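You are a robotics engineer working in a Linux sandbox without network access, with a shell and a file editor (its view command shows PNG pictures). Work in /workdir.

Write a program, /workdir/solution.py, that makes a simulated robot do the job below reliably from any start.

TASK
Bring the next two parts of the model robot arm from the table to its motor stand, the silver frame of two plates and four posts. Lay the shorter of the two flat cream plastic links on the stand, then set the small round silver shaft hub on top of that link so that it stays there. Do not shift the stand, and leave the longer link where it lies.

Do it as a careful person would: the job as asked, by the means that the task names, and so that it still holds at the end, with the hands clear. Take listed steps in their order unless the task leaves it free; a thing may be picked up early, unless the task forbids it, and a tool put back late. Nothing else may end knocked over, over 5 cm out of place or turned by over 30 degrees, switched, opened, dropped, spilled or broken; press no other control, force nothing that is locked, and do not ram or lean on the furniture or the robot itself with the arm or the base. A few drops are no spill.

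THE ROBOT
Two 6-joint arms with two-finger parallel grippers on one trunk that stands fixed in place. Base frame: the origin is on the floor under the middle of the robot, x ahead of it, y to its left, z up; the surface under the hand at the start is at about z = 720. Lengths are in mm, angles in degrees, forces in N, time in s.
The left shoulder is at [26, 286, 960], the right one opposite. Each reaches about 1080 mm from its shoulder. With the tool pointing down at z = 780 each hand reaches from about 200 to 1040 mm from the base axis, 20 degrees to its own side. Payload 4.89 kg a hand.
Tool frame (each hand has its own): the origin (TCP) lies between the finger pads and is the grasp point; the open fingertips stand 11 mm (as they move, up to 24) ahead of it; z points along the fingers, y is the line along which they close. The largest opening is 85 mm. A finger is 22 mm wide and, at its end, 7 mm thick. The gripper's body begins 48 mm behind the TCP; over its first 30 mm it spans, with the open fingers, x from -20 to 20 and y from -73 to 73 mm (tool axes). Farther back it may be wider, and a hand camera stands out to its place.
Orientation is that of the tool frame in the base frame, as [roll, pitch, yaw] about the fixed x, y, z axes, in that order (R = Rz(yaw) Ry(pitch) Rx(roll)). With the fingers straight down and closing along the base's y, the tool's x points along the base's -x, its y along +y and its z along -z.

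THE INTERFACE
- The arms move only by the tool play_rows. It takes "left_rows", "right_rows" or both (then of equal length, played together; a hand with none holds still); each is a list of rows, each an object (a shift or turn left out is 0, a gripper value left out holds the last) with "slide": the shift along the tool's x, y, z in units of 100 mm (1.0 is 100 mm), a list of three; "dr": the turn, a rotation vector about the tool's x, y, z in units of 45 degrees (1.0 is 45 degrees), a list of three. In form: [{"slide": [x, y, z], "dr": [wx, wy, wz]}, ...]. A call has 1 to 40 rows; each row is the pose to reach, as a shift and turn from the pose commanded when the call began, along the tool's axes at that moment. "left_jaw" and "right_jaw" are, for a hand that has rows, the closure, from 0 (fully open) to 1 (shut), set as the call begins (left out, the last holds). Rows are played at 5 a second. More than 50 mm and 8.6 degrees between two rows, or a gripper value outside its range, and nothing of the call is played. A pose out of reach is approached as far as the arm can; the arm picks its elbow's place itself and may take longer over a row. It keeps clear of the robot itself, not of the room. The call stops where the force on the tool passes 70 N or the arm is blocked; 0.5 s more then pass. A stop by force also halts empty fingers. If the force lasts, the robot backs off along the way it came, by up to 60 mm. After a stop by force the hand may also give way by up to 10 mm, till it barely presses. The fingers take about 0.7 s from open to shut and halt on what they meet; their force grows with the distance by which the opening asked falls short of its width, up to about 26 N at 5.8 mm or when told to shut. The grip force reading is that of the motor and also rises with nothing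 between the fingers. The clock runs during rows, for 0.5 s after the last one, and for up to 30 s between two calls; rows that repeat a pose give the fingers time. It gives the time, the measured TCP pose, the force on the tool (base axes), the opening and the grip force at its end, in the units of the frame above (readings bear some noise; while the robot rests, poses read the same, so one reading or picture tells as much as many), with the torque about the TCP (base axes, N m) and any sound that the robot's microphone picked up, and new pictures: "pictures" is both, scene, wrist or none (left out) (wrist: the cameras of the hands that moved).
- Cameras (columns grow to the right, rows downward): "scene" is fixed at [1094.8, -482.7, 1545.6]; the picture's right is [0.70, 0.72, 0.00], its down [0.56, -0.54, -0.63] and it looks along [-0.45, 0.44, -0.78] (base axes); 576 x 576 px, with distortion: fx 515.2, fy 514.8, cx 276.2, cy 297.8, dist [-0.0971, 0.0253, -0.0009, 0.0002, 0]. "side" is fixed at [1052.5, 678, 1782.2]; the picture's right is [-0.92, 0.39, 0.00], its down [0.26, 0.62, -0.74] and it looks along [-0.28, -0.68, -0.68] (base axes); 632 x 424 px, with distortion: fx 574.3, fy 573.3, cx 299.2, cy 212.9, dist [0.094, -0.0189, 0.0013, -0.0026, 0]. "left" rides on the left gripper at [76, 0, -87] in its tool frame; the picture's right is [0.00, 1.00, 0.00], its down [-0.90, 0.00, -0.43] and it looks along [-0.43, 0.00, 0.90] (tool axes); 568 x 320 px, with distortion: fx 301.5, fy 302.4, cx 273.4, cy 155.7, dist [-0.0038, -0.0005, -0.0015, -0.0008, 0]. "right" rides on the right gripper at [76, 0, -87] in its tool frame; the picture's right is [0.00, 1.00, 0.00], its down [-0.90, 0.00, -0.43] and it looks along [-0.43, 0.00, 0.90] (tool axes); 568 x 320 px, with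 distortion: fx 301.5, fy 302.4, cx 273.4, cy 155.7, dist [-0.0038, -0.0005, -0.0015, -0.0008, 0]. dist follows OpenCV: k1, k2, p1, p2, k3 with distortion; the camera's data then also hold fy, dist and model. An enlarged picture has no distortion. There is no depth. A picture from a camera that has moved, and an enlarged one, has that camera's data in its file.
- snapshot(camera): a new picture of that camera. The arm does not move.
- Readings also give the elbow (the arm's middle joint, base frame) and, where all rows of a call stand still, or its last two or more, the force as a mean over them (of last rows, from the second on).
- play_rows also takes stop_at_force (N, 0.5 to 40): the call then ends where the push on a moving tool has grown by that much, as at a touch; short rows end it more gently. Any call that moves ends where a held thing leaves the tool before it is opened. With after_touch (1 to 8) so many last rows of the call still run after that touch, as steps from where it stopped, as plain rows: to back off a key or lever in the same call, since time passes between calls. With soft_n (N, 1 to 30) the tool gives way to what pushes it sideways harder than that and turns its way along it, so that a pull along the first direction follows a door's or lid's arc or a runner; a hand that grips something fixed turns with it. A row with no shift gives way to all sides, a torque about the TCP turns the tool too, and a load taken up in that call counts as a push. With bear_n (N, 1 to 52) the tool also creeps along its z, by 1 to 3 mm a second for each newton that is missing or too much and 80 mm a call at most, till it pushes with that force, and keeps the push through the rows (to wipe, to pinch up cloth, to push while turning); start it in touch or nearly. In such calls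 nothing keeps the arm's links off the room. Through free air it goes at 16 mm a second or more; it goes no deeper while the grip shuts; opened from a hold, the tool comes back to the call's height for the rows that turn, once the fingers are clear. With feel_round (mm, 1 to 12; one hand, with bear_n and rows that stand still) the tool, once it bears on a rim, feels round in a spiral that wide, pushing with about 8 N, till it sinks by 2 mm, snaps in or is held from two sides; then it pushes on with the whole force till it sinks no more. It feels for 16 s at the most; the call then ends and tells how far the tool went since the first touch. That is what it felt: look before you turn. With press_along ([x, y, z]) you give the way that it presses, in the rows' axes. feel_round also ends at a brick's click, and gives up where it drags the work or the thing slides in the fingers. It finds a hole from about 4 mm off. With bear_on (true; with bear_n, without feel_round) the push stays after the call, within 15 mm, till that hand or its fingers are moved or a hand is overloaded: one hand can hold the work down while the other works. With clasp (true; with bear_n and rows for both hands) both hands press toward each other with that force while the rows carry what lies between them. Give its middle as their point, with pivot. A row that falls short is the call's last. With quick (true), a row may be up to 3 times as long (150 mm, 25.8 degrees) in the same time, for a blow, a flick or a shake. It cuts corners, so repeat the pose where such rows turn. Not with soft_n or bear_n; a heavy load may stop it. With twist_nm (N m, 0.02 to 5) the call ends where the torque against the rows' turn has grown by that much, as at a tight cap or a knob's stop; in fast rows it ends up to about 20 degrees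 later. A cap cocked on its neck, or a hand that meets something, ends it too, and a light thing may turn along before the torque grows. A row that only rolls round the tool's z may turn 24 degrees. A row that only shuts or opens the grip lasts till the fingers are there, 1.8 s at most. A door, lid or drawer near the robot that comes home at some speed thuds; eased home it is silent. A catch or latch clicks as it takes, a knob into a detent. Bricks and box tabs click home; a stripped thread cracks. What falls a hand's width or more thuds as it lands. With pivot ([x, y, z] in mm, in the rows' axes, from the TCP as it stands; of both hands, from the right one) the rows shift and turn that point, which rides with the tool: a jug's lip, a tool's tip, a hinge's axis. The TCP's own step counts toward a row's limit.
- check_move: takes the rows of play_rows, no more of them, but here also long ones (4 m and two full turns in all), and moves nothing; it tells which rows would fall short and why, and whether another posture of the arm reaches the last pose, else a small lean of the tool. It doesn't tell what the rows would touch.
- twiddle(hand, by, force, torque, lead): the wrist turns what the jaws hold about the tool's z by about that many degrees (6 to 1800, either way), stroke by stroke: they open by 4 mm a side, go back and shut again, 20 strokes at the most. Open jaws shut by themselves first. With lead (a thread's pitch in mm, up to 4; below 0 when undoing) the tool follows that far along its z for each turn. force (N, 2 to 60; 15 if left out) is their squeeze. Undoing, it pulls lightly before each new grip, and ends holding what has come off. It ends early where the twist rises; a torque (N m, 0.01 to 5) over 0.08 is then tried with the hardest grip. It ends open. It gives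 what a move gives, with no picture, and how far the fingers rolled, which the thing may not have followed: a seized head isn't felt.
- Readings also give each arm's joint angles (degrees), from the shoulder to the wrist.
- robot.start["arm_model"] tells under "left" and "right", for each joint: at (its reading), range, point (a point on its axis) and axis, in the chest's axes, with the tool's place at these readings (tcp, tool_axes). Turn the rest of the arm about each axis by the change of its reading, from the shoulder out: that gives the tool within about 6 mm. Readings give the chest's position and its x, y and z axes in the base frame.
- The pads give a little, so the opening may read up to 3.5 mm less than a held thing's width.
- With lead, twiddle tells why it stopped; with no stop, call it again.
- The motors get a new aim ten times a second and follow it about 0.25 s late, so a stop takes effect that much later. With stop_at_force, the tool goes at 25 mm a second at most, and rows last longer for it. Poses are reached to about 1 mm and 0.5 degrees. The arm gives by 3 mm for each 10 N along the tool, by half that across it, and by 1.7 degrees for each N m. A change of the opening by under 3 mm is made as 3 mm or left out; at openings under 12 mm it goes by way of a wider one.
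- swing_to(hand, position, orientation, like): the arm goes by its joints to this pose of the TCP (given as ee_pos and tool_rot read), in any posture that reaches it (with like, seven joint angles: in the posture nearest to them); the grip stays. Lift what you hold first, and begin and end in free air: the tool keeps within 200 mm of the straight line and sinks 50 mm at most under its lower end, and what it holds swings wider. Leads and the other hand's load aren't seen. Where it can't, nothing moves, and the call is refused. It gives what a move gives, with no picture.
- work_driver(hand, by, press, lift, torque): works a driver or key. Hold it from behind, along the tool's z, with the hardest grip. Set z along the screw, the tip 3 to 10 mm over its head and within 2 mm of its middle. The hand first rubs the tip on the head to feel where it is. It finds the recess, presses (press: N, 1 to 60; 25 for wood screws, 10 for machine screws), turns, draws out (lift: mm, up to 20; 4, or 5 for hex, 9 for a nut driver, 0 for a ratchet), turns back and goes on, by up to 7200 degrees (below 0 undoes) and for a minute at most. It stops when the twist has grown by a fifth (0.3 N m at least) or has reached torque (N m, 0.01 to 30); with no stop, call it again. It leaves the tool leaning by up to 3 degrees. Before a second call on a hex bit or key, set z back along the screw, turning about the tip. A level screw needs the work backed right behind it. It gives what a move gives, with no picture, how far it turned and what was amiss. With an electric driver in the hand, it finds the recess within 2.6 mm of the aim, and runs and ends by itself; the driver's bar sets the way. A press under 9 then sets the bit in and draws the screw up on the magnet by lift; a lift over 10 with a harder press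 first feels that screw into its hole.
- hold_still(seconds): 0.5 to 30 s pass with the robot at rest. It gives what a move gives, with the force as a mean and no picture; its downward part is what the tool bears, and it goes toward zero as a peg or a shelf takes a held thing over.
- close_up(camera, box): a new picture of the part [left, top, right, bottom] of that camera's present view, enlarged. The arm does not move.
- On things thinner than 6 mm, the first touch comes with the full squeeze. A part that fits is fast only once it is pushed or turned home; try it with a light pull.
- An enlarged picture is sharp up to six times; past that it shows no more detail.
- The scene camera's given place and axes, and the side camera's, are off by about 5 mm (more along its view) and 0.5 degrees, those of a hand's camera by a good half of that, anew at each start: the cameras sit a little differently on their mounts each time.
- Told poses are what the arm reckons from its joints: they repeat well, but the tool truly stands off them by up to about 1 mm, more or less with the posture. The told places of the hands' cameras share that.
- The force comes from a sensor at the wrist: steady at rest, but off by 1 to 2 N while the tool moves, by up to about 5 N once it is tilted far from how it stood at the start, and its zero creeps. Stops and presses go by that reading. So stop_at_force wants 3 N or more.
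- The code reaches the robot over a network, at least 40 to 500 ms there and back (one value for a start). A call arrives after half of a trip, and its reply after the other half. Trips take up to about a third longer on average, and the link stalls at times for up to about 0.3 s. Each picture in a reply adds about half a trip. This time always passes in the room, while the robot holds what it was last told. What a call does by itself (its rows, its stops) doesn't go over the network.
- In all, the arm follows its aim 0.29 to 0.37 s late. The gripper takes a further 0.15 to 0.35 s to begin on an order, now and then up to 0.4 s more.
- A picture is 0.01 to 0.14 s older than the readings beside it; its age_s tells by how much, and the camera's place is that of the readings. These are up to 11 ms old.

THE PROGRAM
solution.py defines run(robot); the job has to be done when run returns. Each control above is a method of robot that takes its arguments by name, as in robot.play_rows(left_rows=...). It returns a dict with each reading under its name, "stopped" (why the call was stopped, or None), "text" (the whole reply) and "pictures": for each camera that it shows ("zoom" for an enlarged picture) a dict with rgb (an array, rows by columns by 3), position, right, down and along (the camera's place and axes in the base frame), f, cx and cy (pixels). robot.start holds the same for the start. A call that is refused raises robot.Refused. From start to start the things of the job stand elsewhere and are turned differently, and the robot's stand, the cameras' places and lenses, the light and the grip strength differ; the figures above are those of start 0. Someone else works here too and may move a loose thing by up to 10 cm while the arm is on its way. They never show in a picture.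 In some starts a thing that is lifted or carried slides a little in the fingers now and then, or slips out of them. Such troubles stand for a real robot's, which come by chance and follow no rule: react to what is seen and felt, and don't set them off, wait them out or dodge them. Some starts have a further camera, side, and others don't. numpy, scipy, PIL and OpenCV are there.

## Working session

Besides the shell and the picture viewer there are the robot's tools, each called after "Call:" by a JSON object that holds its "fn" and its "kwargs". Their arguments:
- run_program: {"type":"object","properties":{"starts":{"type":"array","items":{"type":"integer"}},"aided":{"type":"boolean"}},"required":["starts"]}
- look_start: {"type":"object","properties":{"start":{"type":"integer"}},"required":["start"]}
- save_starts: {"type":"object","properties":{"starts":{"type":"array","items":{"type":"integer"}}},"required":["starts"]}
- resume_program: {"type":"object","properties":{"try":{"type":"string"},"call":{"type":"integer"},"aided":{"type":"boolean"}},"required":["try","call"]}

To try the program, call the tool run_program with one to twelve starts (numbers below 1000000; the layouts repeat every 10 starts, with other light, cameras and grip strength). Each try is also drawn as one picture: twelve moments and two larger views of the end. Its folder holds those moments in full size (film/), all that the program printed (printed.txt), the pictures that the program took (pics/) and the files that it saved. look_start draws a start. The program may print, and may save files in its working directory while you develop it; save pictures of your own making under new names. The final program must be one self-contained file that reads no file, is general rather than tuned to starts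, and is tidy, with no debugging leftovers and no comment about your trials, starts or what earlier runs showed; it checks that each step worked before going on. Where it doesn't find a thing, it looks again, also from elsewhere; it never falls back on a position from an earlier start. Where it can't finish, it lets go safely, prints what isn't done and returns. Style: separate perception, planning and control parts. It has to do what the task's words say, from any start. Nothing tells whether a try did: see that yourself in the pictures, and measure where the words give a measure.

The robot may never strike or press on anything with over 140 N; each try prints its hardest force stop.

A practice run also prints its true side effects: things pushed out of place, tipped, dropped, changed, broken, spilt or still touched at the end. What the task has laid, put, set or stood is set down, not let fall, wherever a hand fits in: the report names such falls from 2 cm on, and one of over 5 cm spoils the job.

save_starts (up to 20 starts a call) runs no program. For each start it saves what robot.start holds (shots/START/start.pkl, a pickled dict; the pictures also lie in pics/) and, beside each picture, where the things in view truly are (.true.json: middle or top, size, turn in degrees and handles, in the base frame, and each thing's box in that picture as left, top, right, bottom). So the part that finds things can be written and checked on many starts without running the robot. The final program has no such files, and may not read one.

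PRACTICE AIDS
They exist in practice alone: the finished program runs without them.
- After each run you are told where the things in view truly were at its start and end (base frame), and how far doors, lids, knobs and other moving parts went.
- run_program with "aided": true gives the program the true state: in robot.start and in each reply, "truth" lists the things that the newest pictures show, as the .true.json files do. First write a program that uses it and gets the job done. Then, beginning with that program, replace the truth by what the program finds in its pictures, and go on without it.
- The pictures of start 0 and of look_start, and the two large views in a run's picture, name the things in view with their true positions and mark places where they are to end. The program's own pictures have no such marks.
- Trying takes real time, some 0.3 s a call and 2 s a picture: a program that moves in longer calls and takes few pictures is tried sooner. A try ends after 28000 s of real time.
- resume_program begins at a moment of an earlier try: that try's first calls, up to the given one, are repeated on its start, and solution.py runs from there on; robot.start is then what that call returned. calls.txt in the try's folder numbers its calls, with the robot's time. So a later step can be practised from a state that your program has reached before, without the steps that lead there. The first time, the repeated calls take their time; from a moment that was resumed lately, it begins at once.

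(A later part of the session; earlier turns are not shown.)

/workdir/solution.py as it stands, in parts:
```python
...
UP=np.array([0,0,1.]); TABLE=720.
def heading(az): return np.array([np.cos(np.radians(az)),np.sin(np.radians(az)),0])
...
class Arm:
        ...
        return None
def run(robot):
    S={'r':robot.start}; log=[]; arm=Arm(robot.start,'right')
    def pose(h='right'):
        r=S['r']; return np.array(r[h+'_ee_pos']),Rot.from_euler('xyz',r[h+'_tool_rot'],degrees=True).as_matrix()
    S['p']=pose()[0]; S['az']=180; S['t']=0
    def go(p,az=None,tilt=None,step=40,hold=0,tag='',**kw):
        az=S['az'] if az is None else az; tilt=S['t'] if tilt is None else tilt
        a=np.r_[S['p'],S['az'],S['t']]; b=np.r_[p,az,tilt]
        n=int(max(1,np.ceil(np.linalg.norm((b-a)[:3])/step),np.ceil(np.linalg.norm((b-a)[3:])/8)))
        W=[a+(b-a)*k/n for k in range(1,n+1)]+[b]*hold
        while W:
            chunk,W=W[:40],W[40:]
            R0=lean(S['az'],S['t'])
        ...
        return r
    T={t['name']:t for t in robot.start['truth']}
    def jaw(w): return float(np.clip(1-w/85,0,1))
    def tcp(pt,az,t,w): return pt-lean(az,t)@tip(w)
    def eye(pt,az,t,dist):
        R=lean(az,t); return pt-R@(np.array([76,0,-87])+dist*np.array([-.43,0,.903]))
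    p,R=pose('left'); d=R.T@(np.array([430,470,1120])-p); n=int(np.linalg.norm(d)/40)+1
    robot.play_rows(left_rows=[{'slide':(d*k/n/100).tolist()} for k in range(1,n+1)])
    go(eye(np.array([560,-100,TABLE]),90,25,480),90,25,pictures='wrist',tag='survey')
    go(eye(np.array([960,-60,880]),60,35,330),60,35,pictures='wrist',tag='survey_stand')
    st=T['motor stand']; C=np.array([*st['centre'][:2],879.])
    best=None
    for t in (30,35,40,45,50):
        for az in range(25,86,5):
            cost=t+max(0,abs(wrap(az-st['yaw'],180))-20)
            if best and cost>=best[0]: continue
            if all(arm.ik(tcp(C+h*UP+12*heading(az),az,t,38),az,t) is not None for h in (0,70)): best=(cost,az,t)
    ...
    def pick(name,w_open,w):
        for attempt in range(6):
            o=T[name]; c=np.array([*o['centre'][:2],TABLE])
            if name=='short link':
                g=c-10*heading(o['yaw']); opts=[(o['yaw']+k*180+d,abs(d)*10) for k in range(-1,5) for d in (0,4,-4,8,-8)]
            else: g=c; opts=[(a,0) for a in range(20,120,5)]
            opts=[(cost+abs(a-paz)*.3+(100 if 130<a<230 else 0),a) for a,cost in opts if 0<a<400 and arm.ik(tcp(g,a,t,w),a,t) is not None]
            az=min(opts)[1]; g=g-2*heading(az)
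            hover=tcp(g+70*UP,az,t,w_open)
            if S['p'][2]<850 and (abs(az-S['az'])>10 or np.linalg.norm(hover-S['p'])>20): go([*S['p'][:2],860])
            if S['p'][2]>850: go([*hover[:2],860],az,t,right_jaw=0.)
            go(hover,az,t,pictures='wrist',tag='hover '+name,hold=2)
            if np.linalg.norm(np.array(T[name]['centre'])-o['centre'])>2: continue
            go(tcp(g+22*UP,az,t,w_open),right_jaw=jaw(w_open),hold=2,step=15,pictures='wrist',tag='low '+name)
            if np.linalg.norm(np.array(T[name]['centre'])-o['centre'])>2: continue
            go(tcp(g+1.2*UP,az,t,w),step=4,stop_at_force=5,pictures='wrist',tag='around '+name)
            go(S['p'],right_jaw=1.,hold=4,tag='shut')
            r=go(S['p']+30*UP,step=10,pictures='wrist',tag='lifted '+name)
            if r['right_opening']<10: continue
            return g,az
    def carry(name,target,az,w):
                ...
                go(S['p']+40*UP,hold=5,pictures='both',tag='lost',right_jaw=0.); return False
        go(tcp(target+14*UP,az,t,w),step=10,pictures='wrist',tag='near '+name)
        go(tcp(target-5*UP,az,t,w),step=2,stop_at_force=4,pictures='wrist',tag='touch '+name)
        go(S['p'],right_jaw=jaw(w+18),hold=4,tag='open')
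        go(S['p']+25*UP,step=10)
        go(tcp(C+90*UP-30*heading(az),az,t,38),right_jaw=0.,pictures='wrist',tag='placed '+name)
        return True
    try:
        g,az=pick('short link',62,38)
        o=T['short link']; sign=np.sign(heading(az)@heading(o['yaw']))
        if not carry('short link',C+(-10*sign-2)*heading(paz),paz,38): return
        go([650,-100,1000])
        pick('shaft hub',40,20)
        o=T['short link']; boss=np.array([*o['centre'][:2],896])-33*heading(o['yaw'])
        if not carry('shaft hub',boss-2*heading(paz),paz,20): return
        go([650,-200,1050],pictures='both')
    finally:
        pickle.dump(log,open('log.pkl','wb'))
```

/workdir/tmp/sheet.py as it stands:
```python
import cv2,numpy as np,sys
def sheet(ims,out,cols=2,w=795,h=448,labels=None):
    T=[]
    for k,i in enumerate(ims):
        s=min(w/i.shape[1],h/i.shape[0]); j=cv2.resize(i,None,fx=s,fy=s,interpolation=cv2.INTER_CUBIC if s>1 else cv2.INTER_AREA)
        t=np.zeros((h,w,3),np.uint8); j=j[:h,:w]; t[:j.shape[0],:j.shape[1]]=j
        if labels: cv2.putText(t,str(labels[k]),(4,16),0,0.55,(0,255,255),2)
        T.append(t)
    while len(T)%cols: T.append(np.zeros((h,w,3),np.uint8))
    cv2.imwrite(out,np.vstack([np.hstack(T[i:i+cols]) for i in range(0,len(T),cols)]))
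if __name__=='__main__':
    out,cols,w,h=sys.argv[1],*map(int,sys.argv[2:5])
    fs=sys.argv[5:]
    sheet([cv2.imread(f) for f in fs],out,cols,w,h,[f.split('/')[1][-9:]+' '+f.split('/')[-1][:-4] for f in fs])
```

Call:
{"fn": "run_program", "kwargs": {"starts": [0,1,2,3], "aided": true}}

```text
start 0: the program ran to its end; ended at 82 s after 37 calls; force stops 0; side effects: none; picture: runs/004_start0/film.png
truly, at the start (base frame, mm): short link middle [653.0, -132.0, 728.0], turned -164.0 degrees; motor stand middle [997.0, -146.0, 799.0], turned -98.0 degrees; shaft hub middle [622.0, 30.0, 726.0], turned 55.0 degrees; power supply plug middle [775.0, 98.0, 757.0], turned -90.0 degrees; left outlet box switch middle [776.0, 162.0, 750.0], turned to 10.0 degrees (shut -10.0, open 10.0); long link middle [600.0, -421.0, 728.0], turned -90.0 degrees; power supply cord middle [749.0, 53.0, 735.0]; printed wheel middle [772.0, -252.0, 760.0], turned to 0.0 degrees (shut 0.0, open 360.0)
truly, at the end (base frame, mm): short link middle [996.0, -144.0, 887.0], turned -126.0 degrees; motor stand middle [997.0, -146.0, 799.0], turned -98.0 degrees; shaft hub middle [1015.0, -117.0, 902.0], turned 55.0 degrees; printed wheel middle [772.0, -252.0, 760.0], turned to 0.0 degrees (shut 0.0, open 360.0); speed knob middle [759.0, -118.0, 752.0], turned to 0.0 degrees (shut 0.0, open 270.0); direction switch middle [789.0, -125.0, 756.0], turned to -0.0 degrees (shut -25.0, open 25.0); motor test rig middle [772.0, -180.0, 751.0], turned -90.0 degrees; USB plug middle [848.0, -197.0, 752.0], turned -96.0 degrees; wire connector middle [980.0, -230.0, 881.0], turned -102.0 degrees; black meter lead middle [840.0, -160.0, 732.0]; test probe middle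 [754.0, -360.0, 726.0], turned -90.0 degrees; long link middle [600.0, -421.0, 728.0], turned -90.0 degrees; test button middle [858.0, -102.0, 735.0], slid to -0.0 (shut 0.0, open 2.0); link wire middle [868.0, -139.0, 731.0], turned -96.0 degrees; link wire middle [873.0, -144.0, 731.0], turned -96.0 degrees; link wire middle [877.0, -149.0, 731.0], turned -96.0 degrees
truly, parts that move: left outlet box switch turns from -10 (shut) to 10 (open) degrees: 10 at the start, 10 to 10 on the way, 10 at the end; printed wheel turns from 0 (shut) to 360 (open) degrees: 0 at the start, 0 to 0 on the way, 0 at the end; speed knob turns from 0 (shut) to 270 (open) degrees: 0 at the start, 0 to 0 on the way, 0 at the end; direction switch turns from -25 (shut) to 25 (open) degrees: -0 at the start, -0 to -0 on the way, -0 at the end; test button slides from 0 (shut) to 2 (open) mm: -0 at the start, -0 to -0 on the way, -0 at the end; voltage trimmer turns from 0 (shut) to 240 (open) degrees: 120 at the start, 120 to 120 on the way, 120 at the end
apex 984.2  
49.1  at [619.   24.8 860.   60.   35. ] err [-0.5  0.5 -0.6] F [0.8, -1.4, -2.4] open 85.1 0.1 apex 844.1  
50.8 hover shaft hub at [619.   24.8 814.9  60.   35. ] err [-0.1  0.1 -0.2] F [0.7, -1.3, -2.3] open 85.1 0.1 apex 799.4  
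53.0 low shaft hub at [619.   24.8 766.9  60.   35. ] err [-0.1  0.1 -0.5] F [0.4, -1.6, -1.8] open 40.3 0.1 apex 741.5  
55.0 around shaft hub at [618.5  23.9 747.5  60.   35. ] err [-0.3  0.4 -0.2] F [0.5, -1.3, -2.4] open 40.3 0.1 apex 722.4  
57.5 shut at [618.5  23.9 747.5  60.   35. ] err [-0.4  0.4 -0.1] F [0.3, -1.2, -1.6] open 19.6 26.2 apex 721.0  
       shaft hub [621.0, 30.0, 726.0] 55.0 1 [720.0, 732.0]
59.0 lifted shaft hub at [618.5  23.9 777.5  60.   35. ] err [-0.6  0.1 -0.7] F [0.4, -1.2, -2.9] open 19.6 25.5 apex 750.4  
       shaft hub [621.0, 30.0, 755.0] 55.0 1 [749.0, 762.0]
60.6 up shaft hub at [618.5  23.9 850.   60.   35. ] err [-0.7  0.1 -0.1] F [0.6, -1.4, -2.8] open 19.6 25.6 apex 823.5  
       shaft hub [621.0, 30.0, 828.0] 55.0 1 [822.0, 835.0]
61.8 turn shaft hub at [618.5  23.9 850.   60.   35. ] err [-0.5  0.2 -0.1] F [0.6, -1.5, -2.9] open 19.6 25.5 apex 823.5  
65.0 half shaft hub at [816.4 -47.6 982.3  60.   35. ] err [-0.2  0.2 -0.3] F [0.7, -1.7, -2.4] open 19.6 25.5 apex 955.6  
       shaft hub [820.0, -41.0, 961.0] 55.0 1 [954.0, 967.0]
67.8 over shaft hub at [1011.9 -123.4  967.3   60.    35. ] err [-0.3  0.8  0.3] F [0.4, -1.5, -2.8] open 19.6 25.7 apex 941.2  
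       shaft hub [1015.0, -117.0, 946.0] 55.0 1 [940.0, 952.0]
69.5 near shaft hub at [1011.9 -123.4  936.3   60.    35. ] err [ 0.   0.1 -0.5] F [0.4, -1.7, -2.3] open 19.6 25.7 apex 909.4  
       shaft hub [1015.0, -117.0, 915.0] 55.0 1 [909.0, 921.0]
72.5 touch shaft hub at [1011.9 -123.4  923.5   60.    35. ] err [0.  0.1 0. ] F [0.7, -1.3, -1.1] open 19.6 25.5 apex 897.1 stopped in row 10 (right hand): the force on the tool changed by as much as was asked; the commanded pose now  
       shaft hub [1015.0, -117.0, 902.0] 55.0 0 [896.0, 908.0]
74.9 open at [1011.9 -123.4  923.5   60.    35. ] err [-0.1  0.1  0. ] F [0.5, -1.1, -2.2] open 38.4 0.1 apex 898.4  
76.4  at [1011.9 -123.4  948.5   60.    35. ] err [ 0.2 -0.1 -0.3] F [0.7, -1.3, -2.3] open 38.4 0.0 apex 923.1  
78.2 placed shaft hub at [ 979.9 -175.6  994.2   60.    35. ] err [-0.  -0.6 -0.8] F [0.5, -0.9, -2.3] open 85.1 0.0 apex 978.1  
82.0  at [ 650. -200. 1050.   60.   35.] err [ 0.3  0.1 -0.3] F [0.7, -1.6, -2.1] open 85.1 0.0 apex 1034.4

start 1: the program ran to its end; ended at 79 s after 37 calls; force stops 0; side effects: none; picture: runs/004_start1/film.png
truly, at the start (base frame, mm): short link middle [552.0, 68.0, 728.0], turned -61.0 degrees; motor stand middle [997.0, -46.0, 799.0], turned -98.0 degrees; shaft hub middle [515.0, -59.0, 726.0], turned 30.0 degrees; long link middle [600.0, -321.0, 728.0], turned -90.0 degrees; printed wheel middle [772.0, -152.0, 760.0], turned to 0.0 degrees (shut 0.0, open 360.0); power supply plug middle [775.0, 198.0, 757.0], turned -90.0 degrees; power supply cord middle [749.0, 153.0, 735.0]; left outlet box switch middle [776.0, 262.0, 750.0], turned to 10.0 degrees (shut -10.0, open 10.0); test probe middle [754.0, -260.0, 726.0],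 turned -90.0 degrees
truly, at the end (base frame, mm): short link middle [997.0, -46.0, 887.0], turned -116.0 degrees; motor stand middle [997.0, -46.0, 799.0], turned -98.0 degrees; shaft hub middle [1012.0, -18.0, 902.0], turned 29.0 degrees; printed wheel middle [772.0, -152.0, 760.0], turned to 0.0 degrees (shut 0.0, open 360.0); long link middle [600.0, -321.0, 728.0], turned -90.0 degrees; test probe middle [754.0, -260.0, 726.0], turned -90.0 degrees; motor test rig middle [772.0, -80.0, 751.0], turned -90.0 degrees; speed knob middle [759.0, -18.0, 752.0], turned to 0.0 degrees (shut 0.0, open 270.0); USB plug middle [848.0, -98.0, 752.0], turned -96.0 degrees; wire connector middle [980.0, -130.0, 881.0], turned -102.0 degrees; USB cable middle [862.0, -229.0, 735.0]; black meter lead middle [840.0, -60.0, 732.0]; meter dial middle [940.0, -246.0, 755.0], turned to 0.0 degrees (shut 0.0, open 270.0); link wire middle [868.0, -39.0, 731.0], turned -96.0 degrees; link wire middle [873.0, -44.0, 731.0], turned -96.0 degrees; link wire middle [877.0, -49.0, 731.0], turned -96.0 degrees
truly, parts that move: printed wheel turns from 0 (shut) to 360 (open) degrees: 0 at the start, 0 to 0 on the way, 0 at the end; left outlet box switch turns from -10 (shut) to 10 (open) degrees: 10 at the start, 10 to 10 on the way, 10 at the end; speed knob turns from 0 (shut) to 270 (open) degrees: 0 at the start, 0 to 0 on the way, 0 at the end; direction switch turns from -25 (shut) to 25 (open) degrees: -0 at the start, -0 to -0 on the way, -0 at the end; meter dial turns from 0 (shut) to 270 (open) degrees: 0 at the start, 0 to 0 on the way, 0 at the end; test button slides from 0 (shut) to 2 (open) mm: -0 at the start, -0 to -0 on the way, -0 at the end
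 85.3 0.0 apex 983.7  
47.5  at [510.6 -68.3 860.   65.   45. ] err [0.3 0.2 0.4] F [0.3, -1.9, 0.3] open 85.3 0.1 apex 845.0  
49.1 hover shaft hub at [510.6 -68.3 813.9  65.   45. ] err [-0.1 -0.4 -0.4] F [0.1, -2.0, 0.0] open 85.3 0.0 apex 798.1  
51.2 low shaft hub at [510.6 -68.3 765.9  65.   45. ] err [ 0.2 -0.2  0. ] F [0.0, -2.0, 0.5] open 40.5 0.0 apex 742.1  
53.0 around shaft hub at [510.1 -69.4 746.3  65.   45. ] err [ 0.6  0.  -0.8] F [0.3, -1.9, 0.5] open 40.5 0.0 apex 721.7  
55.3 shut at [510.1 -69.4 746.3  65.   45. ] err [ 0.5  0.  -0.7] F [0.1, -2.1, 0.8] open 19.0 20.3 apex 720.5  
       shaft hub [516.0, -59.0, 726.0] 29.0 0 [720.0, 732.0]
56.7 lifted shaft hub at [510.1 -69.4 776.3  65.   45. ] err [ 0.1 -0.2 -0.4] F [-0.1, -1.7, -0.5] open 19.0 20.2 apex 750.8  
       shaft hub [515.0, -60.0, 756.0] 29.0 0 [750.0, 762.0]
58.2 up shaft hub at [510.1 -69.4 850.   65.   45. ] err [ 0.1 -0.1 -0.2] F [0.5, -2.4, -0.2] open 19.0 19.5 apex 824.7  
       shaft hub [515.0, -60.0, 830.0] 29.0 0 [824.0, 836.0]
59.3 turn shaft hub at [510.1 -69.4 850.   65.   45. ] err [ 0.1  0.  -0.3] F [0.1, -2.3, -0.4] open 19.0 19.6 apex 824.6  
62.6 half shaft hub at [760.4 -43.8 981.1  65.   45. ] err [ 0.5 -0.1  0.3] F [0.0, -1.8, -0.5] open 19.0 20.3 apex 956.3  
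       shaft hub [766.0, -34.0, 962.0] 29.0 0 [956.0, 968.0]
65.8 over shaft hub at [1006.6  -26.8  966.1   65.    45. ] err [-0.5 -1.  -0.1] F [-0.3, -2.0, 0.1] open 19.0 20.2 apex 940.9  
       shaft hub [1011.0, -18.0, 947.0] 29.0 0 [941.0, 953.0]
67.4 near shaft hub at [1006.6  -26.8  935.1   65.    45. ] err [ 0.2 -0.2 -0.1] F [-0.1, -1.9, -0.1] open 19.0 20.0 apex 909.9  
       shaft hub [1012.0, -18.0, 916.0] 29.0 0 [910.0, 922.0]
70.3 touch shaft hub at [1006.6  -26.8  920.8   65.    45. ] err [ 0.1 -0.4  0. ] F [0.1, -1.9, 1.0] open 19.0 20.1 apex 895.7 stopped in row 10 (right hand): the force on the tool changed by as much as was asked; the commanded pose now  
       shaft hub [1012.0, -18.0, 902.0] 29.0 0 [896.0, 908.0]
72.6 open at [1006.6  -26.8  920.8   65.    45. ] err [ 0.  -0.3  0. ] F [0.4, -1.6, 0.3] open 38.4 0.0 apex 896.8  
74.0  at [1006.6  -26.8  945.8   65.    45. ] err [ 0.4 -0.5 -0.6] F [0.2, -2.2, -0.4] open 38.4 0.1 apex 921.2  
75.8 placed shaft hub at [980.7 -80.9 993.   65.   45. ] err [-0.4 -0.4  0.1] F [0.1, -1.8, -0.3] open 85.3 0.2 apex 977.7  
78.7  at [ 650. -200. 1050.   65.   45.] err [-0.2  0.2  0. ] F [0.4, -1.7, -0.1] open 85.3 0.1 apex 1034.6

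start 2: the program ran to its end; ended at 83 s after 37 calls; force stops 0; side effects: none; picture: runs/004_start2/film.png
truly, at the start (base frame, mm): short link middle [533.0, -6.0, 728.0], turned 67.0 degrees; motor stand middle [997.0, -96.0, 799.0], turned -98.0 degrees; shaft hub middle [646.0, 2.0, 726.0], turned -69.0 degrees; printed wheel middle [772.0, -202.0, 760.0], turned to 0.0 degrees (shut 0.0, open 360.0); long link middle [600.0, -371.0, 728.0], turned -90.0 degrees; motor test rig middle [772.0, -130.0, 751.0], turned -90.0 degrees; speed knob middle [759.0, -68.0, 752.0], turned to 0.0 degrees (shut 0.0, open 270.0); direction switch middle [789.0, -75.0, 756.0], turned to -0.0 degrees (shut -25.0, open 25.0); test probe middle [754.0, -310.0, 726.0], turned -90.0 degrees; power supply plug middle [775.0, 148.0, 757.0], turned -90.0 degrees; left outlet box switch middle [776.0, 212.0, 750.0], turned to 10.0 degrees (shut -10.0, open 10.0); USB plug middle [848.0, -148.0, 752.0], turned -96.0 degrees; power supply cord middle [749.0, 103.0, 735.0]; black meter lead middle [840.0, -110.0, 732.0]; USB cable middle [862.0, -279.0, 735.0]; wire connector middle [980.0, -180.0, 881.0], turned -102.0 degrees
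truly, at the end (base frame, mm): short link middle [997.0, -96.0, 887.0], turned 55.0 degrees; motor stand middle [997.0, -96.0, 799.0], turned -98.0 degrees; shaft hub middle [979.0, -123.0, 902.0], turned -70.0 degrees; printed wheel middle [772.0, -202.0, 760.0], turned to 0.0 degrees (shut 0.0, open 360.0); motor test rig middle [772.0, -130.0, 751.0], turned -90.0 degrees; speed knob middle [759.0, -68.0, 752.0], turned to 0.0 degrees (shut 0.0, open 270.0); direction switch middle [789.0, -75.0, 756.0], turned to -0.0 degrees (shut -25.0, open 25.0); test probe middle [754.0, -310.0, 726.0], turned -90.0 degrees; USB plug middle [848.0, -148.0, 752.0], turned -96.0 degrees; long link middle [600.0, -371.0, 728.0], turned -90.0 degrees; wire connector middle [980.0, -180.0, 881.0], turned -102.0 degrees; black meter lead middle [840.0, -110.0, 732.0]; USB cable middle [862.0, -279.0, 735.0]; link wire middle [868.0, -89.0, 731.0], turned -96.0 degrees; link wire middle [873.0, -94.0, 731.0], turned -96.0 degrees; link wire middle [877.0, -99.0, 731.0], turned -96.0 degrees
truly, parts that move: printed wheel turns from 0 (shut) to 360 (open) degrees: 0 at the start, 0 to 0 on the way, 0 at the end; speed knob turns from 0 (shut) to 270 (open) degrees: 0 at the start, 0 to 0 on the way, 0 at the end; direction switch turns from -25 (shut) to 25 (open) degrees: -0 at the start, -0 to -0 on the way, -0 at the end; left outlet box switch turns from -10 (shut) to 10 (open) degrees: 10 at the start, 10 to 10 on the way, 10 at the end; test button slides from 0 (shut) to 2 (open) mm: -0 at the start, -0 to -0 on the way, -0 at the end; meter dial turns from 0 (shut) to 270 (open) degrees: 0 at the start, 0 to 0 on the way, 0 at the end
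983.5  
50.5  at [642.5  -2.9 860.   55.   35. ] err [ 0.2  0.  -1.3] F [-0.5, -1.0, 1.1] open 85.0 0.1 apex 843.4  
52.2 hover shaft hub at [642.5  -2.9 814.9  55.   35. ] err [-0.  -0.1 -0.8] F [-0.5, -0.4, 1.4] open 85.0 0.2 apex 798.8  
54.6 low shaft hub at [642.5  -2.9 766.9  55.   35. ] err [ 0.2  0.  -0.6] F [-0.4, 0.0, 0.9] open 40.2 0.1 apex 741.4  
56.6 around shaft hub at [642.   -3.8 747.5  55.   35. ] err [ 0.6 -0.5 -0.4] F [-0.4, -0.3, 1.6] open 40.2 0.1 apex 722.2  
59.0 shut at [642.   -3.8 747.5  55.   35. ] err [ 0.5 -0.5 -0.5] F [-0.6, -0.3, 1.8] open 19.1 30.5 apex 720.6  
60.6 lifted shaft hub at [642.   -3.8 777.5  55.   35. ] err [ 0.3 -0.4 -1. ] F [-0.5, -0.2, 1.0] open 19.1 30.9 apex 750.1  
       shaft hub [646.0, 1.0, 756.0] -69.0 0 [750.0, 762.0]
62.2 up shaft hub at [642.   -3.8 850.   55.   35. ] err [ 0.1 -0.5 -0.7] F [-0.5, -0.6, 0.5] open 19.1 30.6 apex 822.9  
       shaft hub [646.0, 2.0, 828.0] -69.0 0 [822.0, 834.0]
63.4 turn shaft hub at [642.   -3.8 850.   55.   35. ] err [ 0.2 -0.5 -0.7] F [-0.5, -0.8, 0.4] open 19.1 30.6 apex 822.9  
66.3 half shaft hub at [809.4 -64.2 982.3  55.   35. ] err [-0.6  0.  -0.7] F [-0.7, -0.4, 0.8] open 19.1 31.2 apex 955.2  
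       shaft hub [813.0, -59.0, 960.0] -70.0 0 [954.0, 967.0]
68.9 over shaft hub at [ 974.  -128.8  967.3   55.    35. ] err [-0.6  0.1 -0. ] F [-0.4, -0.1, 0.8] open 19.1 30.9 apex 940.9  
       shaft hub [978.0, -123.0, 946.0] -70.0 1 [940.0, 952.0]
70.8 near shaft hub at [ 974.  -128.8  936.3   55.    35. ] err [ 0.3 -0.  -0.2] F [-0.6, -0.7, 1.0] open 19.1 30.7 apex 909.7  
       shaft hub [979.0, -123.0, 915.0] -70.0 1 [909.0, 921.0]
73.8 touch shaft hub at [ 974.  -128.8  923.1   55.    35. ] err [ 0.6 -0.   0. ] F [-0.5, -0.7, 1.5] open 19.1 31.2 apex 896.7 stopped in row 10 (right hand): the force on the tool changed by as much as was asked; the commanded pose now  
       shaft hub [979.0, -123.0, 902.0] -70.0 1 [896.0, 908.0]
76.2 open at [ 974.  -128.8  923.1   55.    35. ] err [ 0.6 -0.   0.1] F [-0.4, -0.7, 1.2] open 38.2 0.1 apex 898.1  
       shaft hub [979.0, -123.0, 902.0] -70.0 0 [896.0, 908.0]
77.7  at [ 974.  -128.8  948.1   55.    35. ] err [ 0.3 -0.1 -0.5] F [-0.1, -0.9, 0.6] open 38.2 0.1 apex 922.5  
79.7 placed shaft hub at [ 977.4 -124.   994.2   55.    35. ] err [-0.3  0.  -0.4] F [-0.2, -0.5, 0.8] open 85.0 0.2 apex 978.5  
82.8  at [ 650. -200. 1050.   55.   35.] err [-0.6 -0.4 -0.7] F [0.0, -0.6, 1.1] open 85.0 0.1 apex 1034.0

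start 3: the program ran to its end; ended at 32 s after 15 calls; force stops 0; side effects: none; picture: runs/004_start3/film.png
truly, at the start (base frame, mm): short link middle [457.0, -64.0, 728.0], turned 107.0 degrees; motor stand middle [947.0, -146.0, 799.0], turned -98.0 degrees; shaft hub middle [459.0, 134.0, 726.0], turned 92.0 degrees; printed wheel middle [722.0, -252.0, 760.0], turned to 0.0 degrees (shut 0.0, open 360.0); power supply plug middle [725.0, 98.0, 757.0], turned -90.0 degrees; long link middle [550.0, -421.0, 728.0], turned -90.0 degrees; left outlet box switch middle [726.0, 162.0, 750.0], turned to 10.0 degrees (shut -10.0, open 10.0); speed knob middle [709.0, -118.0, 752.0], turned to 0.0 degrees (shut 0.0, open 270.0); motor test rig middle [722.0, -180.0, 751.0], turned -90.0 degrees; direction switch middle [739.0, -125.0, 756.0], turned to -0.0 degrees (shut -25.0, open 25.0); power supply cord middle [699.0, 53.0, 735.0]; test probe middle [704.0, -360.0, 726.0], turned -90.0 degrees
truly, at the end (base frame, mm): short link middle [519.0, -80.0, 728.0], turned 117.0 degrees; motor stand middle [947.0, -146.0, 799.0], turned -98.0 degrees; shaft hub middle [459.0, 134.0, 726.0], turned 92.0 degrees; speed knob middle [709.0, -118.0, 752.0], turned to 0.0 degrees (shut 0.0, open 270.0); direction switch middle [739.0, -125.0, 756.0], turned to -0.0 degrees (shut -25.0, open 25.0); motor test rig middle [722.0, -180.0, 751.0], turned -90.0 degrees; power supply cord middle [699.0, 53.0, 735.0]; printed wheel middle [722.0, -252.0, 760.0], turned to 0.0 degrees (shut 0.0, open 360.0); motor return lead middle [748.0, -16.0, 726.0]; power supply plug middle [725.0, 98.0, 757.0], turned -90.0 degrees; motor lead middle [777.0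, -29.0, 726.0]; black meter lead middle [790.0, -160.0, 732.0]; USB plug middle [798.0, -198.0, 752.0], turned -96.0 degrees; test button middle [808.0, -102.0, 735.0], slid to -0.0 (shut 0.0, open 2.0); link wire middle [818.0, -139.0, 731.0], turned -96.0 degrees; link wire middle [823.0, -144.0, 731.0], turned -96.0 degrees
truly, parts that move: printed wheel turns from 0 (shut) to 360 (open) degrees: 0 at the start, 0 to 0 on the way, 0 at the end; left outlet box switch turns from -10 (shut) to 10 (open) degrees: 10 at the start, 10 to 10 on the way, 10 at the end; speed knob turns from 0 (shut) to 270 (open) degrees: 0 at the start, 0 to 0 on the way, 0 at the end; direction switch turns from -25 (shut) to 25 (open) degrees: -0 at the start, -0 to -0 on the way, -0 at the end; test button slides from 0 (shut) to 2 (open) mm: -0 at the start, -0 to -0 on the way, -0 at the end; meter dial turns from 0 (shut) to 270 (open) degrees: 0 at the start, 0 to 0 on the way, 0 at the end
5.8 survey at [ 560.  -128.2 1089.1   90.    25. ] err [ 0.   0.3 -0.2] F [0.3, -0.8, 0.1] open 85.2 0.1 apex 1074.4  
8.7 survey_stand at [ 926.5 -118.1 1090.6   60.    35. ] err [-0.7  1.5  0.7] F [1.0, -0.1, 0.6] open 85.2 0.0 apex 1076.1  
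place (30, 65, 30)
10.3 stand at [ 933.5 -175.   994.4   65.    30. ] err [0.1 0.9 0.3] F [0.8, -0.3, 0.5] open 85.2 0.0 apex 979.8  
12.8  at [ 650. -150. 1000.   65.   30.] err [0.  0.4 0.2] F [1.4, -0.6, 0.3] open 85.2 0.0 apex 985.3  
15.1  at [460.4 -75.3 860.  107.   30. ] err [-0.3 -0.  -0.1] F [0.3, -0.4, 0.0] open 85.2 0.1 apex 845.0  
16.8 hover short link at [460.4 -75.3 811.6 107.   30. ] err [0.3 0.5 0.2] F [0.5, -0.7, 0.3] open 85.2 0.1 apex 796.9  
18.9 low short link at [460.4 -75.3 763.6 107.   30. ] err [-0.3  1.1  0.5] F [0.5, -0.6, 0.5] open 62.0 0.1 apex 742.5  
20.9 around short link at [461.1 -77.4 746.6 107.   30. ] err [0.2 0.8 0.5] F [0.4, -0.5, 0.4] open 62.0 0.1 apex 725.5  
23.5 shut at [461.1 -77.4 746.6 107.   30. ] err [0.  0.8 0.6] F [0.3, -0.5, 0.6] open 39.6 34.7 apex 722.0  
       short link [458.0, -64.0, 729.0] 107.0 0 [720.0, 737.0]
24.9 lifted short link at [461.1 -77.4 776.6 107.   30. ] err [-0.4  0.4  0.2] F [0.0, -0.6, -0.2] open 39.6 34.2 apex 751.6  
       short link [457.0, -64.0, 758.0] 107.0 0 [750.0, 767.0]
26.5 up short link at [461.1 -77.4 850.  107.   30. ] err [-0.2  0.6  0.3] F [0.3, -0.6, -0.3] open 39.6 34.6 apex 825.0  
       short link [457.0, -64.0, 832.0] 107.0 0 [823.0, 840.0]
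28.0 turn short link at [461.1 -77.4 850.   90.   30. ] err [-0.3  0.8  0.4] F [0.5, -1.0, -0.4] open 39.6 34.9 apex 825.2  
       short link [461.0, -64.0, 832.0] 90.0 0 [823.0, 841.0]
29.9 half short link at [565.4 -94.6 899.7  79.2  30. ] err [-0.   0.7  0.1] F [0.6, -0.6, 0.1] open 10.0 2.5 apex 873.0 stopped in row 5 (right hand): the held thing left the tool; the commanded pose is now the measured one [('heard', 'thud')]
       short link [519.0, -80.0, 728.0] 117.0 0 [720.0, 737.0]
32.0 lost at [565.4 -94.6 939.7  79.2  30. ] err [-0.1  0.4 -0.4] F [1.0, -0.5, 0.0] open 85.2 0.0 apex 924.4
```

```bash
cd /workdir; cat > tmp/show.py <<'EOF'
import pickle,sys,cv2
sys.path.insert(0,'tmp')
from sheet import sheet
run=sys.argv[1]; pat=sys.argv[2].split(',') if len(sys.argv)>2 else ['']
L=pickle.load(open(f'runs/{run}/log.pkl','rb'))
ims=[];lab=[]
for r in L:
    if 'right' in r['pictures'] and any(p in r['tag'] for p in pat):
        ims.append(r['pictures']['right']['rgb'][:,:,::-1]); lab.append(r['tag'])
sheet(ims,'tmp/a.png',4,426,240,lab)
EOF
python3 tmp/show.py 004_start1; grep -v "^   " runs/004_start1/printed.txt | cut -c1-150 | head -20
```

```text
5.3 survey at [ 560.  -128.2 1089.1   90.    25. ] err [ 0.1 -0.2 -0.2] F [0.5, -0.7, 0.2] open 85.3 0.0 apex 1074.4  
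8.2 survey_stand at [ 926.5 -118.1 1090.6   60.    35. ] err [-0.3  0.3 -0.1] F [-0.2, -1.3, 0.3] open 85.3 0.0 apex 1075.3  
place (45, 65, 45)
10.0 stand at [980.7 -80.9 993.   65.   45. ] err [ 0.1 -0.  -0.5] F [0.0, -2.2, 0.2] open 85.3 0.0 apex 977.1  
12.7  at [ 650. -150. 1000.   65.   45.] err [-0.4 -0.2 -0.7] F [0.4, -1.8, 0.2] open 85.3 0.0 apex 983.9  
14.9  at [550.7  70.3 860.  119.   45. ] err [ 0.1  0.1 -0.4] F [0.8, -0.3, 0.2] open 85.3 0.1 apex 844.2  
16.5 hover short link at [550.7  70.3 810.9 119.   45. ] err [ 0.6 -0.1 -0.5] F [0.8, -0.3, 0.4] open 85.3 0.0 apex 795.0  
18.5 low short link at [550.7  70.3 762.9 119.   45. ] err [0.8 0.1 0.1] F [0.9, -0.4, 0.4] open 61.9 0.0 apex 742.1  
20.4 around short link at [552.2  67.6 745.2 119.   45. ] err [ 0.6  0.  -0. ] F [0.6, -0.4, 0.3] open 61.9 0.1 apex 724.3  
22.9 shut at [552.2  67.6 745.2 119.   45. ] err [0.6 0.1 0.2] F [0.2, -0.2, 0.7] open 38.8 19.3 apex 721.5  
24.3 lifted short link at [552.2  67.6 775.2 119.   45. ] err [ 0.4  0.  -0.4] F [0.8, -0.4, -0.2] open 38.8 19.9 apex 750.9  
25.8 up short link at [552.2  67.6 850.  119.   45. ] err [ 0.6 -0.1 -0.3] F [0.7, -0.4, -0.3] open 38.8 19.5 apex 825.8  
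27.5 turn short link at [552.2  67.6 850.   90.   45. ] err [0.4 0.  0. ] F [0.5, -1.1, -0.4] open 38.8 19.9 apex 826.0  
30.6 half short link at [776.3  14.4 963.   65.   45. ] err [ 0.3 -0.9 -0.6] F [0.3, -1.6, -0.5] open 38.8 19.9 apex 938.4  
33.5 over short link at [996.8 -46.4 948.   65.   45. ] err [-0.2 -0.1  0.2] F [0.0, -1.3, 0.0] open 38.8 19.4 apex 924.2  
35.1 near short link at [996.8 -46.4 917.   65.   45. ] err [-0.2  0.  -0.6] F [0.0, -1.7, 0.2] open 38.8 19.0 apex 892.4  
37.9 touch short link at [996.8 -46.4 904.2  65.   45. ] err [ 0.2 -0.3 -0. ] F [0.5, -1.9, 1.0] open 38.8 19.8 apex 880.2 stopped in row 10 (right ha
40.2 open at [996.8 -46.4 904.2  65.   45. ] err [ 0.2 -0.3 -0. ] F [0.3, -1.8, 0.0] open 56.8 0.1 apex 882.4  
41.6  at [996.8 -46.4 929.2  65.   45. ] err [ 0.2 -0.4  0.1] F [0.3, -1.8, 0.0] open 56.8 0.0 apex 907.5  
42.8 placed short link at [980.7 -80.9 993.   65.   45. ] err [ 0.9 -0.7 -0.6] F [0.1, -1.8, -0.5] open 85.3 0.0 apex 977.0  
```

View /workdir/tmp/a.png

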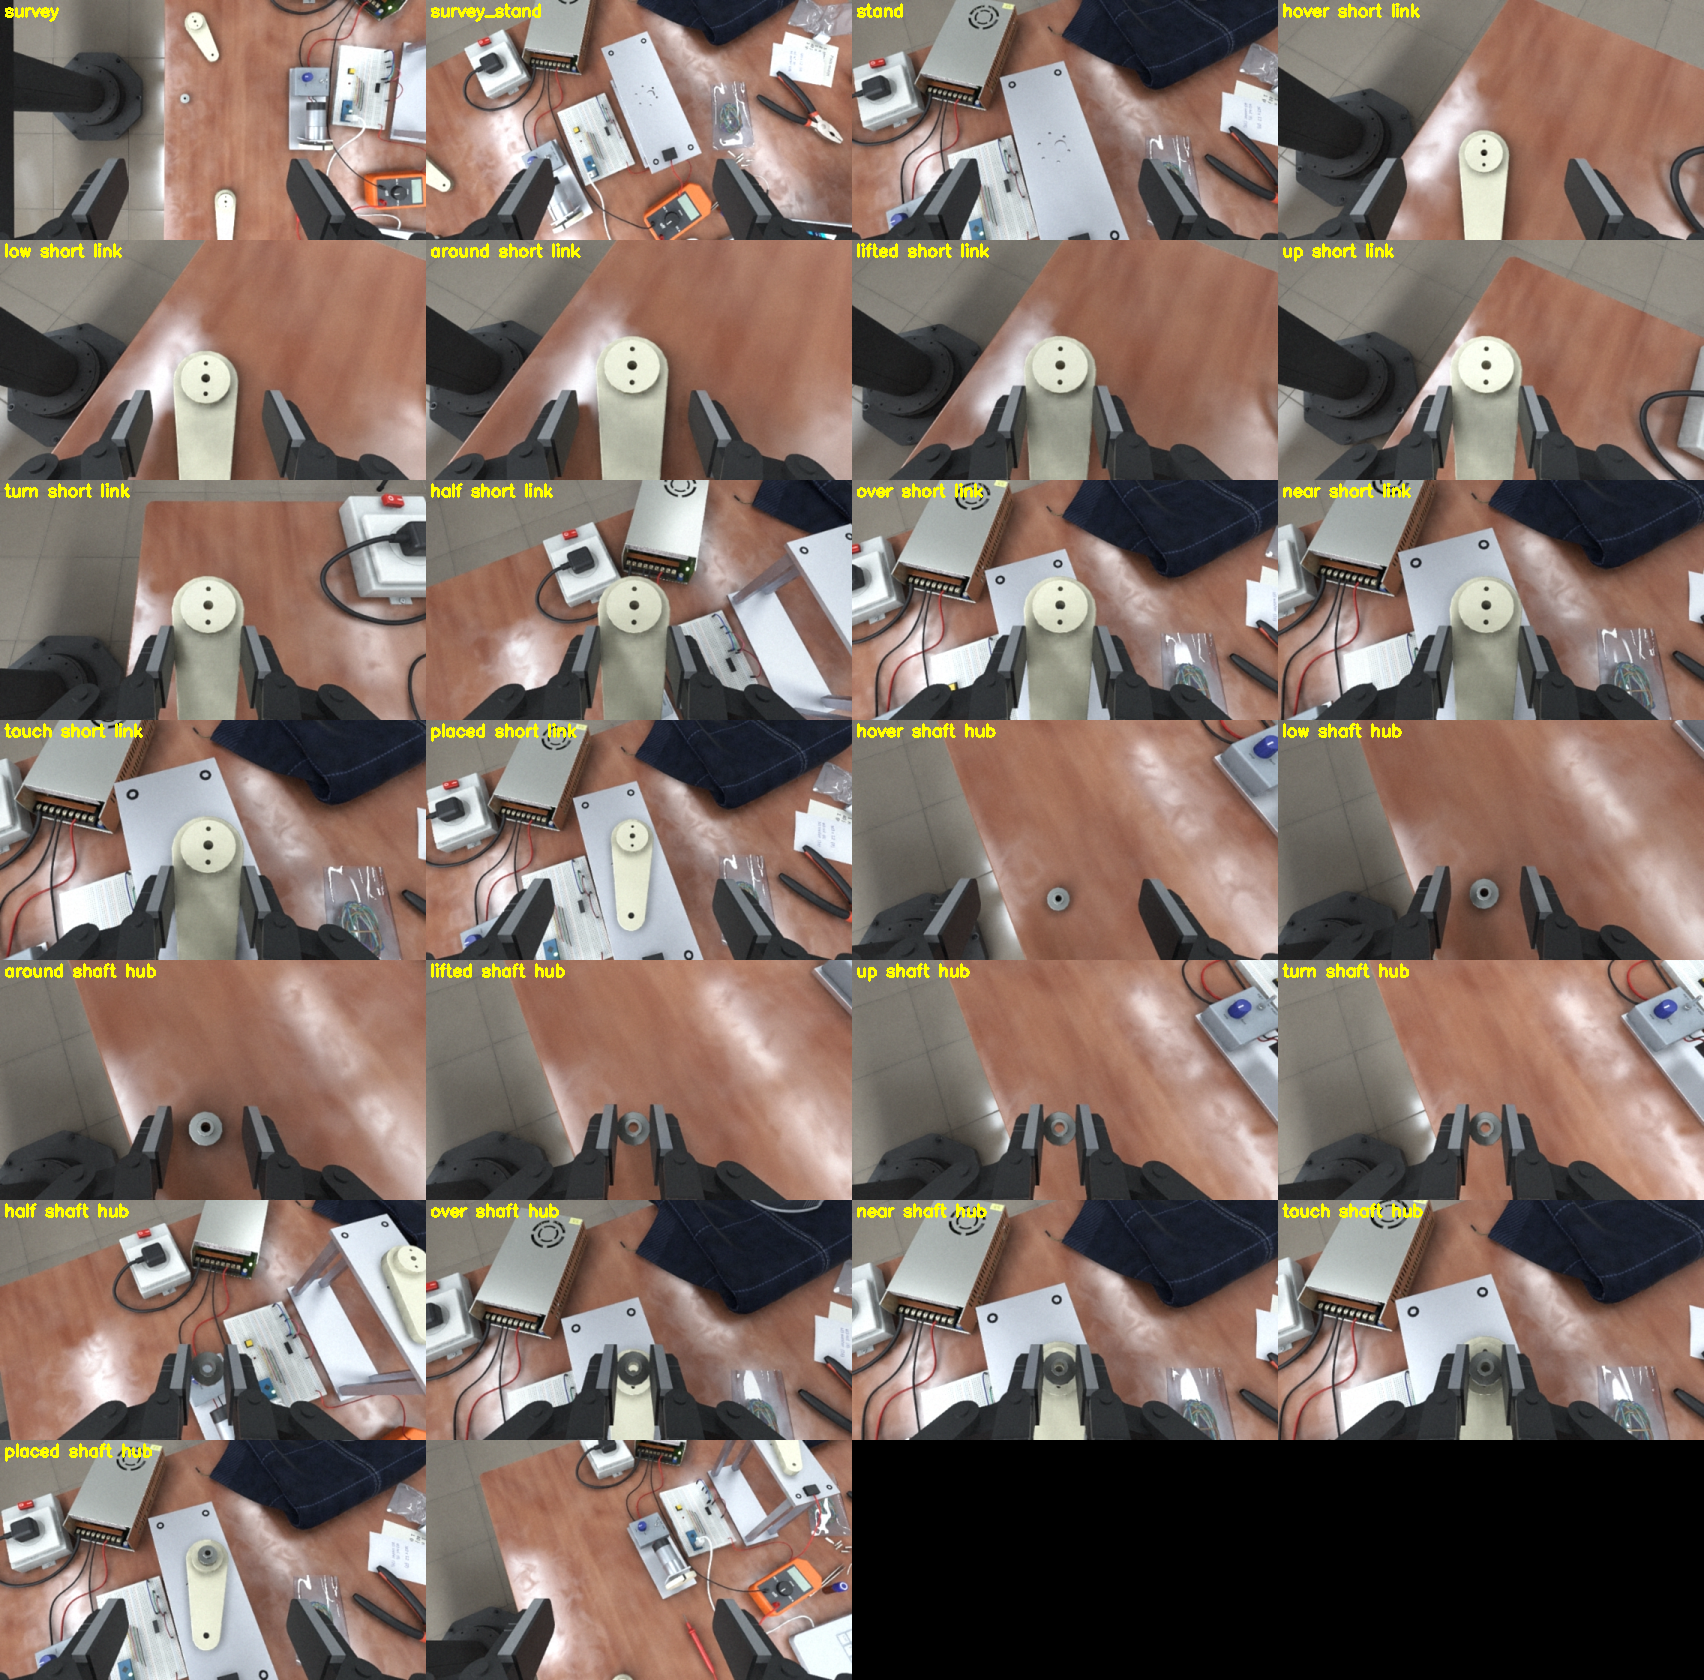

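```bash
cd /workdir; python3 - <<'EOF'
s=open('solution.py').read()
s=s.replace("def run(robot):\n","def run(robot):\n    import builtins\n    f=open('trace.txt','w')\n    def print(*a): builtins.print(*a,file=f,flush=True)\n")
s=s.replace("go(eye(np.array([560,-100,TABLE]),90,25,480),90,25,pictures='wrist',tag='survey')","go(eye(np.array([600,-100,TABLE]),180,25,450),180,25,pictures='wrist',tag='survey')")
s=s.replace("""        g,az=pick('short link',62,38)
        o=T['short link']; sign=np.sign(heading(az)@heading(o['yaw']))
        if not carry('short link',C+(-10*sign-2)*heading(paz),paz,38): return
""","""        for k in range(3):
            g,az=pick('short link',62,38)
            o=T['short link']; sign=np.sign(heading(az)@heading(o['yaw']))
            if carry('short link',C+(-10*sign-2)*heading(paz),paz,38): break
            go([*S['p'][:2],1000],pictures='wrist',tag='search')
            if T['short link']['foot_top_z'][1]>745 or T['short link']['foot_top_z'][0]<700: return
        else: return
""")
s=s.replace("""        pick('shaft hub',40,20)
        o=T['short link']; boss=np.array([*o['centre'][:2],896])-33*heading(o['yaw'])
        if not carry('shaft hub',boss-2*heading(paz),paz,20): return
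        go([650,-200,1050],pictures='both')
""","""        o=T['short link']; boss=np.array([*o['centre'][:2],896])-33*heading(o['yaw'])
        for k in range(3):
            pick('shaft hub',40,20)
            if carry('shaft hub',boss-2*heading(paz),paz,20): break
            go([*S['p'][:2],1000],pictures='wrist',tag='search')
            if T['shaft hub']['foot_top_z'][1]>745 or T['shaft hub']['foot_top_z'][0]<700: return
""")
s=s.replace("if S['p'][2]>850: go([*hover[:2],860],az,t,right_jaw=0.)","if S['p'][2]>850: go(tcp(g+150*UP-40*heading(az),az,t,w_open),az,t,right_jaw=0.,pictures='wrist',tag='high '+name)")
s=s.replace("go(hover,az,t,pictures='wrist',tag='hover '+name,hold=2)","go(hover-30*heading(az),az,t,pictures='wrist',tag='hover '+name,hold=2)")
open('solution.py','w').write(s)
EOF
cp solution.py tmp/aided1.py
```

```text
(no output)
```

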